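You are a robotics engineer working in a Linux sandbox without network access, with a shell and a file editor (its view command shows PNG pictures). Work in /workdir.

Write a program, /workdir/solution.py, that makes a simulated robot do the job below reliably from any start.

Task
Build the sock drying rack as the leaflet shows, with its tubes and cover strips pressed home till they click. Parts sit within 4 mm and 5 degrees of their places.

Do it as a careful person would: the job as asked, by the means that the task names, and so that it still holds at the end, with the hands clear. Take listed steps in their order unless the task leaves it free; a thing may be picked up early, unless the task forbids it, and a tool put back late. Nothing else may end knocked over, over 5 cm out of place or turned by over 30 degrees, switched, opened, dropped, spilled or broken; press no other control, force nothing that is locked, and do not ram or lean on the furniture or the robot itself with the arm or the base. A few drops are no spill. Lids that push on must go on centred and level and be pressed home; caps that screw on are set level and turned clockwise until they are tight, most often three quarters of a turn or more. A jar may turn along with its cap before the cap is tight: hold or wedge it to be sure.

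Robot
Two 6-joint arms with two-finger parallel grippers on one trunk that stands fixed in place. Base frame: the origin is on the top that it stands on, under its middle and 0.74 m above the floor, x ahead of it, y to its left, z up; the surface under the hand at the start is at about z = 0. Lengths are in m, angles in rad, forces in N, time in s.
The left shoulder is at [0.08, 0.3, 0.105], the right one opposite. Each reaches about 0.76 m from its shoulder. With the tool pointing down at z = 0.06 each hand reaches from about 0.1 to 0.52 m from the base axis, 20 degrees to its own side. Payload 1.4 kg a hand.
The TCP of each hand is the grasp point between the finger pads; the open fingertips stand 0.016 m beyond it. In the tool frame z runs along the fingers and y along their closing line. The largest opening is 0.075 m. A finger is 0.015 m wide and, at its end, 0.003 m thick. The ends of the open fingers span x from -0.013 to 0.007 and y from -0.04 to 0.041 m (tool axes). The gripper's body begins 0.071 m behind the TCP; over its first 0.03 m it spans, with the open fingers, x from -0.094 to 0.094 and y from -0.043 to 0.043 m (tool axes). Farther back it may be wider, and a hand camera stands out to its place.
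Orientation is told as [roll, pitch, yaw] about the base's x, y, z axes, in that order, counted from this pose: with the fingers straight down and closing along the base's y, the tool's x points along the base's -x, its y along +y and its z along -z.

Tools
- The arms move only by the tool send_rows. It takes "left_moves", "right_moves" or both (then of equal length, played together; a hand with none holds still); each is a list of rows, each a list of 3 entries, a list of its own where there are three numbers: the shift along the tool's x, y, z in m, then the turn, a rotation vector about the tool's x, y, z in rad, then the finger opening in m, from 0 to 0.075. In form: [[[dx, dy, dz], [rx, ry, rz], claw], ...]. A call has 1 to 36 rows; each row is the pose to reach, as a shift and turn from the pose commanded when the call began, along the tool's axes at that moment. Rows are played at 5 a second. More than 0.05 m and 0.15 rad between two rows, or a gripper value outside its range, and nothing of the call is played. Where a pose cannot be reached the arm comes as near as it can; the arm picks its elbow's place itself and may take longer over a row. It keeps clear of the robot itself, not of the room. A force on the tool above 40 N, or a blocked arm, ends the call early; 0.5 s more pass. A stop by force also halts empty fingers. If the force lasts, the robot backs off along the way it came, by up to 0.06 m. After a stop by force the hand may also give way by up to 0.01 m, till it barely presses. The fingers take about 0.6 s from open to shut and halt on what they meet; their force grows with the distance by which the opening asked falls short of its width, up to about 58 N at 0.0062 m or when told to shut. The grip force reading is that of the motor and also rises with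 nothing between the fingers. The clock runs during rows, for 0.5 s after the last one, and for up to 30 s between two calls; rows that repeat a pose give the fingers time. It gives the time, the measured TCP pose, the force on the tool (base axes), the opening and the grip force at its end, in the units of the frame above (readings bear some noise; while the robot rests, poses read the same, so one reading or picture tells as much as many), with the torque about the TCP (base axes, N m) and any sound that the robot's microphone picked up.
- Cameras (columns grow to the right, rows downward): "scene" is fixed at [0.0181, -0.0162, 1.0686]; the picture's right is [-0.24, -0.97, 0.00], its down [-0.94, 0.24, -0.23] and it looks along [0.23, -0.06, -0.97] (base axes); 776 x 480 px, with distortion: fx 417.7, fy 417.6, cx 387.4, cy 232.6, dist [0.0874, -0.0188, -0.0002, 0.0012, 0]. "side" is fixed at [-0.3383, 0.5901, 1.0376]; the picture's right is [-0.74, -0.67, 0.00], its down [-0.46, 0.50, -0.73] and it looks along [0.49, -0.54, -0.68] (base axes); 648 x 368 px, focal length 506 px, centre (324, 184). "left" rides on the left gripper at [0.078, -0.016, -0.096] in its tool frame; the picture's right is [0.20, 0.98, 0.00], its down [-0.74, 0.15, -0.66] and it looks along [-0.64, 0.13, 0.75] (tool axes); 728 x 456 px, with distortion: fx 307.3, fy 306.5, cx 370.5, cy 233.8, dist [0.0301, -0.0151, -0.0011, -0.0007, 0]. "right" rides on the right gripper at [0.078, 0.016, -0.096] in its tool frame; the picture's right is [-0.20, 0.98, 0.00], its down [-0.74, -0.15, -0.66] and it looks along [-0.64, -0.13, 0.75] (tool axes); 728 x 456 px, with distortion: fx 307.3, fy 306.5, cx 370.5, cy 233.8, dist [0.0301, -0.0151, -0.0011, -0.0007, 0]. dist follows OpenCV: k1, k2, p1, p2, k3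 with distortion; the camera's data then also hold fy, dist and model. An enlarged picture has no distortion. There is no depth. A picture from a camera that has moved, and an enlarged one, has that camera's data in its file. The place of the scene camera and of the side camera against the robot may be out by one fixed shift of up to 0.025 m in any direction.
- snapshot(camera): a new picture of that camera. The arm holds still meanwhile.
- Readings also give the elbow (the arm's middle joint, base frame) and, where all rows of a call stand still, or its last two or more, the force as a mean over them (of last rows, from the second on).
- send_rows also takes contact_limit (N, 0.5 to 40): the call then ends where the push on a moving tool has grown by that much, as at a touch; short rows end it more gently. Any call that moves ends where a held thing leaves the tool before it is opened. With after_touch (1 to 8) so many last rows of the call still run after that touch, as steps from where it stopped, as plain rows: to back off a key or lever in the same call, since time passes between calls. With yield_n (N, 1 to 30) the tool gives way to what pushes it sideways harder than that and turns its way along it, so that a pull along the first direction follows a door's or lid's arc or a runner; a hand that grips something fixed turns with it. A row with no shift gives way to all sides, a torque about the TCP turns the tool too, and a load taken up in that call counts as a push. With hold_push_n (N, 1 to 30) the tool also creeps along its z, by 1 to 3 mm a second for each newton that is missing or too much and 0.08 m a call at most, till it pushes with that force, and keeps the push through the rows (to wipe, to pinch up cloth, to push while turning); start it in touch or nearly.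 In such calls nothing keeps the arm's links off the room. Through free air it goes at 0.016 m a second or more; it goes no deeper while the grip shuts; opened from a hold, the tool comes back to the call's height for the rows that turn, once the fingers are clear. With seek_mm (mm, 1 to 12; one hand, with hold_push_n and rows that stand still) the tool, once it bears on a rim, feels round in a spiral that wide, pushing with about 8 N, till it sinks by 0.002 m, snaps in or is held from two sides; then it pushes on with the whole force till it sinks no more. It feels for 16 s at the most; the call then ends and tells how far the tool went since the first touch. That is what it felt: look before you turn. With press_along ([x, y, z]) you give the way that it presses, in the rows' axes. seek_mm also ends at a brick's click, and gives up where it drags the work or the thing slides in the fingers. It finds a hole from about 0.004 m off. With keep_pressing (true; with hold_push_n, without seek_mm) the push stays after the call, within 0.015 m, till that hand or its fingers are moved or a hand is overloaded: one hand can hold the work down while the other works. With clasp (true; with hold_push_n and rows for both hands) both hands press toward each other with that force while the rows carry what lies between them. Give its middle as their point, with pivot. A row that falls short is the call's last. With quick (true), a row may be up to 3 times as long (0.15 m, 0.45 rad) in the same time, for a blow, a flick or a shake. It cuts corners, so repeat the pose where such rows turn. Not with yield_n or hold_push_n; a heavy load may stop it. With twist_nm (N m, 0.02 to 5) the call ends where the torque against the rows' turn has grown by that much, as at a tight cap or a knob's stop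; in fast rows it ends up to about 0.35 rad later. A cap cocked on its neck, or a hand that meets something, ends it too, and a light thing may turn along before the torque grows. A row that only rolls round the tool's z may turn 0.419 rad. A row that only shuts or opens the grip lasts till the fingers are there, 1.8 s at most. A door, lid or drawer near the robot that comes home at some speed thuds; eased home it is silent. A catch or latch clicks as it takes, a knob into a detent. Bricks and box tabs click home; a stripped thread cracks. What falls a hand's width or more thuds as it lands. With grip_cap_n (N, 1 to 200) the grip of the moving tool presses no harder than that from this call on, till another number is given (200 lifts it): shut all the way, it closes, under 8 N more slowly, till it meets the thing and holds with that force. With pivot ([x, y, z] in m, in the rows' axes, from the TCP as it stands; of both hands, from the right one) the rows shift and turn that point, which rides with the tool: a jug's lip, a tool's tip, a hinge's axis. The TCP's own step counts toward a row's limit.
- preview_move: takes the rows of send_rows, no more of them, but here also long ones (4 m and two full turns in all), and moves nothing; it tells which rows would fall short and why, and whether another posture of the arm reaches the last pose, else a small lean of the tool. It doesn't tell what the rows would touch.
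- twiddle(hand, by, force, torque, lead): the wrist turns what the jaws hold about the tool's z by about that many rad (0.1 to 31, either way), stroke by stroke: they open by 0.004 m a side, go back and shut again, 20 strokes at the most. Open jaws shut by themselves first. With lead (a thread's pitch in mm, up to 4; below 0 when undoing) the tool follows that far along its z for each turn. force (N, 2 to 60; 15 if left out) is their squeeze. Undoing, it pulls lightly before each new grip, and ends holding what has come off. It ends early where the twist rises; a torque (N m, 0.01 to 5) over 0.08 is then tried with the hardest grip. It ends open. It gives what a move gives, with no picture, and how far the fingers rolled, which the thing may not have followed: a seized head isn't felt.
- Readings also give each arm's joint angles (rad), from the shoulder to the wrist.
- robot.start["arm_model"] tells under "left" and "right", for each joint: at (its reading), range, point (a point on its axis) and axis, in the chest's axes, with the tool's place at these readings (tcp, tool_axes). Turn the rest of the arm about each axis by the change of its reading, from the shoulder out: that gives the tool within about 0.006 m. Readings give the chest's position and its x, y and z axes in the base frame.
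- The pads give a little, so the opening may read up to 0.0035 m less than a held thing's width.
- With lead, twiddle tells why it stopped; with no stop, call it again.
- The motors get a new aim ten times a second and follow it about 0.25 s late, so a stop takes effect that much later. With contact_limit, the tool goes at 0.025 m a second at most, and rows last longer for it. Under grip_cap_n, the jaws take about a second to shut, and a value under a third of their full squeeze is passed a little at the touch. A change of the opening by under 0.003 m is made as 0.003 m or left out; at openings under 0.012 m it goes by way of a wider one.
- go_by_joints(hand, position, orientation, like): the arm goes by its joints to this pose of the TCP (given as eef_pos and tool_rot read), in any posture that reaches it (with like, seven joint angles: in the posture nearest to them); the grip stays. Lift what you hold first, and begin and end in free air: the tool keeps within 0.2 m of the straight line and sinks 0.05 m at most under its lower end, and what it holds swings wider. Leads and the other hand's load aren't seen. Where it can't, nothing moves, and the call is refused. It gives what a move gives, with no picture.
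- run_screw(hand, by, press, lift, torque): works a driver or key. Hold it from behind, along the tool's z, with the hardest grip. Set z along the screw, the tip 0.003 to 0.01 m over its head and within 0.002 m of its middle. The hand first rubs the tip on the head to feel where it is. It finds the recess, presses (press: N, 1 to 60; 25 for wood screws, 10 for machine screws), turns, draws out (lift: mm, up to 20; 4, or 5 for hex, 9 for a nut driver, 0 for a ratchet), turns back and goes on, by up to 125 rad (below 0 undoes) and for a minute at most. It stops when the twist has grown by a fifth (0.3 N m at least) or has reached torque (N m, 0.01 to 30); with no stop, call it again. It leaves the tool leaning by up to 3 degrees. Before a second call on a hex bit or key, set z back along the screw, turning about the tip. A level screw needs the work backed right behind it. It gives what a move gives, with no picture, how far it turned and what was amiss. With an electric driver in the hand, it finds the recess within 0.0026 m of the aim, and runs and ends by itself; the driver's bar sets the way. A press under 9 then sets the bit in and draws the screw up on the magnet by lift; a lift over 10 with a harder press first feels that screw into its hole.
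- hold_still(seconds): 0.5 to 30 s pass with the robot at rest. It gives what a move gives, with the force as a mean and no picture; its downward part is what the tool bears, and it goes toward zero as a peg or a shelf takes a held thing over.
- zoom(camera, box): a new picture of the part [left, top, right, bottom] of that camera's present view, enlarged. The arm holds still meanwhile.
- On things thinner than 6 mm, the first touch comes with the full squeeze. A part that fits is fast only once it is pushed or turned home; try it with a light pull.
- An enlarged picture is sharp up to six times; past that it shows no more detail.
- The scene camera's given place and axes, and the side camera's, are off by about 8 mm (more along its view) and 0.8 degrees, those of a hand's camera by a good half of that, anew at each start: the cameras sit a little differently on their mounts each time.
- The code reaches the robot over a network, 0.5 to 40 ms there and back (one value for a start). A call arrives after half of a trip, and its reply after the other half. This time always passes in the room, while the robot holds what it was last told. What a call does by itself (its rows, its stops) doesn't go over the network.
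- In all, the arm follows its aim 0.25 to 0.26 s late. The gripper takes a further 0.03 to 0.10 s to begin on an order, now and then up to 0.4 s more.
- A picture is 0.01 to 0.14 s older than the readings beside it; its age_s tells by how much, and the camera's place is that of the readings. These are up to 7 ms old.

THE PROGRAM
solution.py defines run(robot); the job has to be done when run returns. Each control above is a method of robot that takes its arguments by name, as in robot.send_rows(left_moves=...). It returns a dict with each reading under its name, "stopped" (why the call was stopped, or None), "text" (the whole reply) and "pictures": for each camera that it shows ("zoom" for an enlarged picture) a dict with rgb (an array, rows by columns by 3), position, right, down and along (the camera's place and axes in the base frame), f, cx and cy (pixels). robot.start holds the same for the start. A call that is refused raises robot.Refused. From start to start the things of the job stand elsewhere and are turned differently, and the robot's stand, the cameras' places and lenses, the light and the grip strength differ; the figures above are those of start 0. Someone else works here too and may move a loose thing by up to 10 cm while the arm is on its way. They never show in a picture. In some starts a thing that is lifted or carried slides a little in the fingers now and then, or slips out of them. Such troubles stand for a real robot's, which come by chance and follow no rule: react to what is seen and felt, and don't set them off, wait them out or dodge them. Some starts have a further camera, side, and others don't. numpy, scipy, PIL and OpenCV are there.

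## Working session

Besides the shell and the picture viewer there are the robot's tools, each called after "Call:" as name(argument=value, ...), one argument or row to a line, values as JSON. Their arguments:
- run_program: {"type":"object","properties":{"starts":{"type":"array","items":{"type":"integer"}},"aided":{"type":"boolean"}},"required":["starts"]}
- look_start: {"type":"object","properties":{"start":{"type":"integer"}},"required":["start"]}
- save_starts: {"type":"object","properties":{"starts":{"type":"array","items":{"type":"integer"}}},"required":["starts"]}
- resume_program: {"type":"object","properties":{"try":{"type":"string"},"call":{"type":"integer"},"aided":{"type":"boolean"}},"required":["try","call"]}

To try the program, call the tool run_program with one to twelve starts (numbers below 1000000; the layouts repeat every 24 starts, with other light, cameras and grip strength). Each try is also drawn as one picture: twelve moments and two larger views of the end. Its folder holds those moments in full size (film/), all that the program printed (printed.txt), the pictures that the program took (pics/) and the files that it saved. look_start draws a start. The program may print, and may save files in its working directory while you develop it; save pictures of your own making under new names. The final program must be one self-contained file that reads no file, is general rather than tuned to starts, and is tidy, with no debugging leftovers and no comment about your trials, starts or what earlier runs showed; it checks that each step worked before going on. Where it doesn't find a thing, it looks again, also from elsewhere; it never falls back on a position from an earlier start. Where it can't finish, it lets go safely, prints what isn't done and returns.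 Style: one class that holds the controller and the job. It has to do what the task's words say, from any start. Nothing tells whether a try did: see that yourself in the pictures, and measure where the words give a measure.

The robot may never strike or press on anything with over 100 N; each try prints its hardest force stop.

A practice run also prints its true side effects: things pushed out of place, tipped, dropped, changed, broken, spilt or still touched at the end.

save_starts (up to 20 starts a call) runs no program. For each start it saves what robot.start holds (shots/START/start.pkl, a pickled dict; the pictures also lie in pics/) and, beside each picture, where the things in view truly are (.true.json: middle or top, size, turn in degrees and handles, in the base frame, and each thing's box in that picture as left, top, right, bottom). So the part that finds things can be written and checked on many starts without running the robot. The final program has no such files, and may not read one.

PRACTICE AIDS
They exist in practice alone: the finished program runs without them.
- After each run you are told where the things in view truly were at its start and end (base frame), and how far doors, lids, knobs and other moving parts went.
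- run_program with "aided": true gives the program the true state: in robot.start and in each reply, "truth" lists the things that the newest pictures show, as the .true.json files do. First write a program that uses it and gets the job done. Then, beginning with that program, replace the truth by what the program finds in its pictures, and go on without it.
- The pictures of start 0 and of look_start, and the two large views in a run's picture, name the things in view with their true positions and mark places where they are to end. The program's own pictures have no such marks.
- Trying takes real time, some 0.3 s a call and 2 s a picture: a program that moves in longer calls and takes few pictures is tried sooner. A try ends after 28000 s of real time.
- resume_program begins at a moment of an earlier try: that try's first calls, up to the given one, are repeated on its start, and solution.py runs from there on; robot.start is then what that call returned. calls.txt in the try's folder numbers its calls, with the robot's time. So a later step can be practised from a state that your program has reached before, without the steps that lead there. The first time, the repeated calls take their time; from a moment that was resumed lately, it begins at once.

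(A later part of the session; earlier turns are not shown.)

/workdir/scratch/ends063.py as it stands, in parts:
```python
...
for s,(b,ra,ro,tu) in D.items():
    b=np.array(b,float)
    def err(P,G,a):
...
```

```bash
cd /workdir && sed -n 1510,1600p solution.py; sed -n 1840,2073p solution.py
```

```text
        raise RuntimeError(f"a {thing.kind} is nowhere to be seen")

    def inspect(self):
        """Checks from above that all things are where they are believed to be, and finds those that are not."""
        self.park_both()
        self.base.local, self.base.play = levelled(self.base.local), play_of(self.base, 0.01, 0.01)
        glance = fit_edges([self.snapshot(self.scene)], self.things, [self.base], self.occluders(), 2)
        if not any(arm.load for arm in self.arms):
            self.overview = self.scene.view
        for carrier in [thing for thing in self.kit if thing.parent is None and thing in self.things]:
            group = [thing for thing in self.group_of(carrier) if thing.kind not in FIXTURES]
            disturbed = any(thing.failures for thing in [carrier] + group) and self.gone(glance, [carrier])
            if carrier.kind in FIXTURES and (disturbed or self.gone(glance, group)):
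                self.lose(carrier)
                self.things += [] if self.locate(carrier, self.scene) else self.group_of(carrier)
            if carrier is self.base or any(self.gone(glance, [thing]) for thing in group):
                free = [thing for thing in group if not self.is_fixed(thing)]
                for thing in free:
                    thing.play = play_of(thing, 2, 1) if thing is carrier else play_of(thing, 1, 0.5)
                fit = fit_edges([self.close_up(self.scene, group)], group, free, self.occluders())
                for thing in free:
                    if thing in self.things and self.gone(fit, self.group_of(thing)):
                        self.lose(thing)
        self.survey()
        due = self.unfinished()
        needed = [self.base] + [lineage(part)[-1] for part in due if part.kind == due[0].kind]
        for thing in self.missing():
            if thing in needed:
                self.search(thing)
        for part in self.kit:
            if part.seat and not self.is_fixed(part) and np.abs(misplacement(part, where(part.seat))).max() > 0.003:
                part.seat = None
                part.failures += 1

    def is_fixed(self, part):
        """Whether a part has clicked in or bears others."""
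        later = list(itertools.dropwhile(part.kind.__ne__, self.seats))[1:]
        return bool(part.seat) and (part.clicks > 0 or any(other.seat for other in self.of_kind(*later)))

    def gone(self, fit, things):
        """Whether the things should show in a fit's pictures but do so in none."""
        shares = [share for share, count in (support(fit, things, view.camera) for view in fit.views) if count > 20]
        return bool(shares) and max(shares) < 0.5

    def look(self, arm, loose=(), subject=None, sliding=None):
        """Fits the tool, its load and the loose things to the hand's picture, and to close-ups of some things
        from above and from the other hand if that is watching."""
        arms = [arm] + [other for other in self.arms if other.watching]
        views = [self.snapshot(arm.camera)]
        if subject:
            views += [self.close_up(camera, subject) for camera in [self.scene] + [other.camera for other in arms[1:]]]
        for looking in arms:
            known = min(len(looking.sightings), 5)
            looking.tool.play = spread((12, 7, 5, 4, 3, 2)[known], (3.5, 2, 1.2, 0.9, 0.7, 0.5)[known])
        marks = self.things if len(arm.sightings) > 2 or subject else self.of_kind("base", "rail", "strip")
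        free, occluders = [looking.tool for looking in arms] + list(loose), self.occluders()
        if arm.load:
            arm.grip.local = arm.held_at
            free.append(arm.grip)
        believed = poses_of(thing for thing in free if thing is not sliding)
        fit = fit_edges(views, marks, free, occluders, 9 if len(arm.sightings) > 3 else 14)
        fitted, part = poses_of(free), arm.load or sliding
        if sliding and self.has_slid(views, arm, sliding):
            restore(believed)
            held_at, rival = arm.grip.local, fit_edges(views, marks, free, occluders)
            if agreement(rival, part) > agreement(fit, part) + 3:
                arm.held_at, fit = held_at, rival
            else:
                restore(fitted)
        for looking in arms:
            self.learn(looking, fit)
        return fit

    def has_slid(self, views, arm, thing):
        """Searches farther than a fit reaches, for a part that has slid in the fingers or on the table."""
        part, across = (arm.load, {"z": 12, "pitch": 15}) if arm.load else (thing, skidding(thing, 12, 5))
        lengthwise = {"x": 40 if part.kind == "tube" else 110}
        return any([align(views, [part], thing, self.occluders(), 1, **limits) for limits in (across, lengthwise)])

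    def learn(self, arm, fit):
        """Improves the arm's calibration by where a fit has shown its tool to be."""
        share, count = support(fit, [thing for thing in self.things if thing is not arm.load], arm.camera)
        covariance = covariance_of(fit, arm.tool)
        if share > 0.65 and count > 40 and np.all(np.diag(covariance) < (0.4 * arm.tool.play) ** 2):
            arm.sightings.append((arm.q, where(arm.tool), covariance))
            arm.errors = fit_arm_errors(arm.hand, arm.sightings)
        reckoned = true_frames(arm.hand, arm.errors, arm.q)[6]
        arm.bias = inv(reckoned) @ where(arm.tool) if share > 0.5 else np.eye(4)
        arm.tool.local = reckoned @ arm.bias

    def viewpoints(self, arm, ranges, points, least, distance):
            raise RuntimeError("the other hand missed the strip")
        self.park(giver)
        return taker

    def look_at_work(self, arm, seat, sliding=None):
        """Looks at the part in work together with its seat and what bears that."""
        bearers = lineage(seat)[1:]
        around = self.group_of(bearers[-1]) if bearers else []
        for thing in bearers:
            thing.local = thing.seat.local if thing.seat else levelled(thing.local)
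            thing.play = play_of(thing, 0.3, 0.2) if thing.parent else play_of(thing, 1.5, 0.7)
        loose = bearers + [self.part] * (arm.load is None and not self.part.clicks)
        fit = self.look(arm, loose, around + [self.part], sliding)
        if self.gone(fit, around) or self.gone(fit, [self.part]):
            raise RuntimeError(f"the {self.part.kind} or its seat is not where it should be")

    def line_up(self, arm, seat, turn):
        """Brings the held part to hover exactly over its seat."""
        part = arm.load
        self.look_at_work(arm, seat, arm.grip)
        for attempt in range(6):
            hover = shifted((HANDLING[part.kind].depth + HOVER) * UP) @ where(seat) @ turn
            self.settle(arm, easy_posture(arm, hover @ self.grasp_of(arm), inv(self.grasp_of(arm))[:3, 3]))
            self.look_at_work(arm, seat, arm.grip)
            off = np.linalg.norm(misplacement(part, where(seat) @ turn)[:, :2], axis=1).max()
            if off < (0.0008 if part.kind == "strip" else 0.0012) + 0.0001 * attempt or not seat.parent:
                break

    def press(self, arm, T, point, force):
        q = posture(arm, T)
        slant = SLANTS[press_costs(arm, q[None]).argmin()]
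        aim = np.clip(q + press_offset(arm, q, point, force, slant), Q_LOW, Q_HIGH)
        return self.play(arm, paced(arm.command, aim, 0.008) + [aim] * 2)

    def press_home(self, arm, part, T, point):
        """Presses ever harder till the part clicks, then eases off."""
        for force in PRESSES:
            if not part.clicks and (arm.load is None or self.grips(arm, part)):
                with contextlib.suppress(RuntimeError):
                    self.press(arm, T, point, force)
        self.play(arm, paced(arm.command, posture(arm, T), 0.015))

    def insert(self, arm, seat, turn):
        """Lowers the lined-up part, with a wiggle if it catches on a rim, and tells whether it went in."""
        part, depth = arm.load, HANDLING[arm.load.kind].depth
        T = where(seat) @ turn @ self.grasp_of(arm)
        rest = max(depth - 0.01, 0)
        entered = shifted(rest * UP) @ T

        def height():
            return misplacement(part, where(seat) @ turn)[:, 2].max()

        self.glide(arm, entered, 0.006)
        if height() > rest + 0.004:
            self.shake(arm, posture(arm, shifted(((where(arm.tool) - T)[2, 3] - 0.003) * UP) @ T), 1.5)
            self.press(arm, entered, entered[:3, 3], 6)
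            if height() > rest + 0.006:
                return False
        self.glide(arm, T, 0.006)
        self.press(arm, T, T[:3, 3], 6)
        if not part.clicks:
            self.look_at_work(arm, seat)
        aside = np.abs(misplacement(part, where(seat) @ turn).mean(0)[:2]).max()
        return part.clicks or not seat.parent or (height() < max(depth - 0.0075, 0.0045) and aside < 0.005)

    def draw_out(self, arm, seat, turn):
        """Lifts a part that seems to have missed its seat. If the rack comes along, it is set back down instead."""
        rack, T, depth = self.group_of(self.base), where(arm.tool), HANDLING[arm.load.kind].depth
        engaged = seat.parent is self.base and misplacement(arm.load, where(seat) @ turn)[:, 2].min() < depth - 0.005
        self.glide(arm, shifted((depth + 0.01) * UP) @ T)
        stuck = engaged and self.gone(self.look(arm, [self.base], rack), rack)
        if stuck:
            self.glide(arm, T, 0.006)
        return not stuck

    def release(self, arm, seat):
        """Lets go of the held part in a seat and takes the hand away."""
        part = arm.load
        self.play(arm, paced(arm.command, arm.q, 0.015))
        self.play(arm, [arm.q] * 2, HANDLING[part.kind].opening)
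        self.set_down(part, seat)
        arm.load = None
        self.glide(arm, stations(part.kind, where(arm.tool))[0])

    def place(self, arm, seat):
        part = arm.load
        turn = self.best_turn(arm, part, seat, self.grasp_of(arm))
        self.travel(arm, easy_posture(arm, stations(part.kind, where(seat) @ turn @ self.grasp_of(arm))[3]))
        self.post_watcher(arm, seat)
        for _ in range(3):
            self.line_up(arm, seat, turn)
            if self.insert(arm, seat, turn) or not self.draw_out(arm, seat, turn):
                break
        else:
            raise RuntimeError(f"the {part.kind} does not go in")
        if seat in self.seats["tube"]:
            self.press_home(arm, part, where(seat) @ turn @ self.grasp_of(arm), where(seat)[:3, 3])
        self.release(arm, seat)
        if part.kind == "strip" and where(seat)[2, 2] < 0.9:  # it tips over
            self.lose(part)
        elif not part.clicks:
            self.look_at_work(arm, seat)
        if seat in self.seats["rail"]:
            cover = self.seats["strip"][self.seats["rail"].index(seat)]
            put(cover, where(part) @ shifted(RAIL_TOP * UP), part, None)

    def press_with_fingertips(self, part):
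        """Presses on a seated part, at one spot after the other, till it clicks."""
        how = HANDLING["spot"]
        for spot in PRESS_SPOTS[part.kind]:
            point = apply(where(part), spot)
            visits = [best_visits(arm, "spot", shifted(point), how.grasps, self.obstacles(arm, part), True)
                      for arm in self.arms]
            costs = np.array([cost + how.awkward for cost, _ in visits])
            if part.clicks or np.isinf(costs.min()):
                continue
            costs += self.rng.uniform(0, part.failures, costs.shape)
            side, grasp = np.unravel_index(costs.argmin(), costs.shape)
            arm, touch = self.arms[side], visits[side][1][grasp] @ how.grasps[grasp]
            self.park(self.other(arm))
            arm.opening = 0
            self.travel(arm, easy_posture(arm, stations("spot", shifted(point) @ touch)[3]))
            self.look_at_work(arm, part.seat)
            point = apply(where(part), spot)
            _, T, hover, above = stations("spot", shifted(point) @ touch)
            self.settle(arm, posture(arm, hover), 3)
            self.glide(arm, T, 0.006)
            self.press_home(arm, part, T, point)
            self.glide(arm, above)
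        if not part.clicks:
            part.balks += 1
            if upside_down(part):
                part.seat = None
            raise RuntimeError(f"the {part.kind} does not click")

    # ------------------------------------------------------------ the whole job

    def recover(self, arm):
        """After a mishap: finds out whether the hand still holds its part, and takes it out of the work."""
        part, arm.in_step = arm.load, False
        arm.failures += 1
        if part and part.clicks:
            self.release(arm, self.seat)
        elif part:
            self.hear(self.robot.hold_still(seconds=1))
            if not self.grips(arm, part):
                arm.load = None
                self.lose(part)
        if self.space_for(arm)(arm.q[None])[0] < 0.03:
            self.play(arm, [arm.q] * 2, None if arm.load else min(arm.gap + 0.015, max(arm.opening, 0.042)))
            self.rise(arm, where(arm.tool)[2, 3] + 0.05)
        if arm.load and arm.failures > 3:
            self.put_back(arm)

    def unfinished(self):
        """The parts that are not home yet, in the leaflet's order."""
        return [part for kind in self.seats for part in self.kit
                if part.kind == kind and not (part.seat and (part.clicks or kind not in PRESS_SPOTS))]

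    def advance(self):
        """Takes the next step."""
        kind = self.unfinished()[0].kind
        waiting = [part for part in self.unfinished() if part.kind == kind and part.seat]
        loaded = [arm for arm in self.arms if arm.load]
        if loaded:
            arm = self.turn_over(loaded[0]) if upside_down(self.part) else loaded[0]
            self.seat = self.destination(arm)
            self.place(arm, self.seat)
        elif waiting:
            self.part = waiting[0]
            self.press_with_fingertips(self.part)
        else:
            arm, self.part, grasp, self.seat = self.choose(kind)
            self.pick(arm, self.part, grasp)
            if not upside_down(self.part):
                self.place(arm, self.seat)

    def prepare(self):
        """Finds the kit and calibrates the arms on it."""
        for arm in self.arms:
            self.rise(arm, 0.3)
        self.survey()
        if self.base in self.missing():
            self.search(self.base)
            self.survey()
        for arm in self.arms:
            self.calibrate(arm)
        self.body.local = shifted(np.mean([arm.errors[12:15] for arm in self.arms], 0))
        corners = extent([self.body] + self.of_kind("base", "rail", "strip", *FIXTURES))[:, :2]
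        self.outset, self.table = self.snapshot(self.scene), (corners.min(0), corners.max(0))

    def assemble(self):
        for _ in range(MOST_STEPS):
            try:
                if not self.outset:
                    self.prepare()
                self.inspect()
                if not self.unfinished():
                    return
                self.advance()
            except self.troubles as trouble:
                print(trouble)
                self.part.failures += 1
                for arm in self.arms:
                    with contextlib.suppress(*self.troubles):
                        self.recover(arm)
                if self.part.failures >= MOST_FAILURES:
                    return

    def put_back(self, arm):
        """Sets the held part down where it was taken from, or on the bare table."""
        for seat in [arm.load.origin] + self.bare_spots(arm.load):
            with contextlib.suppress(*self.troubles):
                if arm.load:
                    grasp = self.grasp_of(arm)
                    T = where(seat) @ self.best_turn(arm, arm.load, seat, grasp) @ grasp
                    self.travel(arm, easy_posture(arm, stations(arm.load.kind, T)[3]))
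                    self.settle(arm, posture(arm, stations(arm.load.kind, T)[2]), 3)
                    self.glide(arm, T, 0.006)
                    self.release(arm, seat)

    def build(self):
        self.assemble()
        for arm in self.arms:
            if arm.load:
                self.put_back(arm)
        with contextlib.suppress(*self.troubles):
            self.park_both()
        if self.unfinished():
            print("Not done:", ", ".join(part.kind for part in self.unfinished()))


def run(robot):
    RackBuilder(robot).build()
```

```bash
cd /workdir && sed -i 's/^    b=np.array(b,float)$/    b=np.mean([b]+ra+(tu if len(tu)==4 else []),0)/' scratch/ends063.py && python3 scratch/ends063.py && python3 -c "print('rod end collars leave +-%.1f mm along the rod, the notch +-%.1f mm across'%((0.1312-0.0064-0.112-0.010)*1e3,(0.0056-0.005)*1e3))" && cmp solution.py runs/063_start9023/solution.py && echo "solution.py is the file that ran"
```

```text
9001 tubes(4) 0.3  rails/strips 0.5  rods 2.2
9003 tubes(4) 0.5  rails/strips 0.9  rods 2.1
9005 tubes(2) 0.2  rails/strips 0.6  rods 2.4
9007 tubes(4) 0.2  rails/strips 0.6  rods 3.3
9009 tubes(4) 0.4  rails/strips 0.4  rods 2.9
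9011 tubes(4) 0.6  rails/strips 0.7  rods 2.3
9013 tubes(4) 0.5  rails/strips 1.1  rods 2.5
9015 tubes(2) 0.5  rails/strips 0.3  rods 2.4
9017 tubes(2) 0.3  rails/strips 0.9  rods 3.5
9019 tubes(4) 0.3  rails/strips 0.5  rods 1.4
9021 tubes(4) 0.6  rails/strips 1.0  rods 2.1
9023 tubes(4) 0.5  rails/strips 0.7  rods 1.5
rod end collars leave +-2.8 mm along the rod, the notch +-0.6 mm across
solution.py is the file that ran
```

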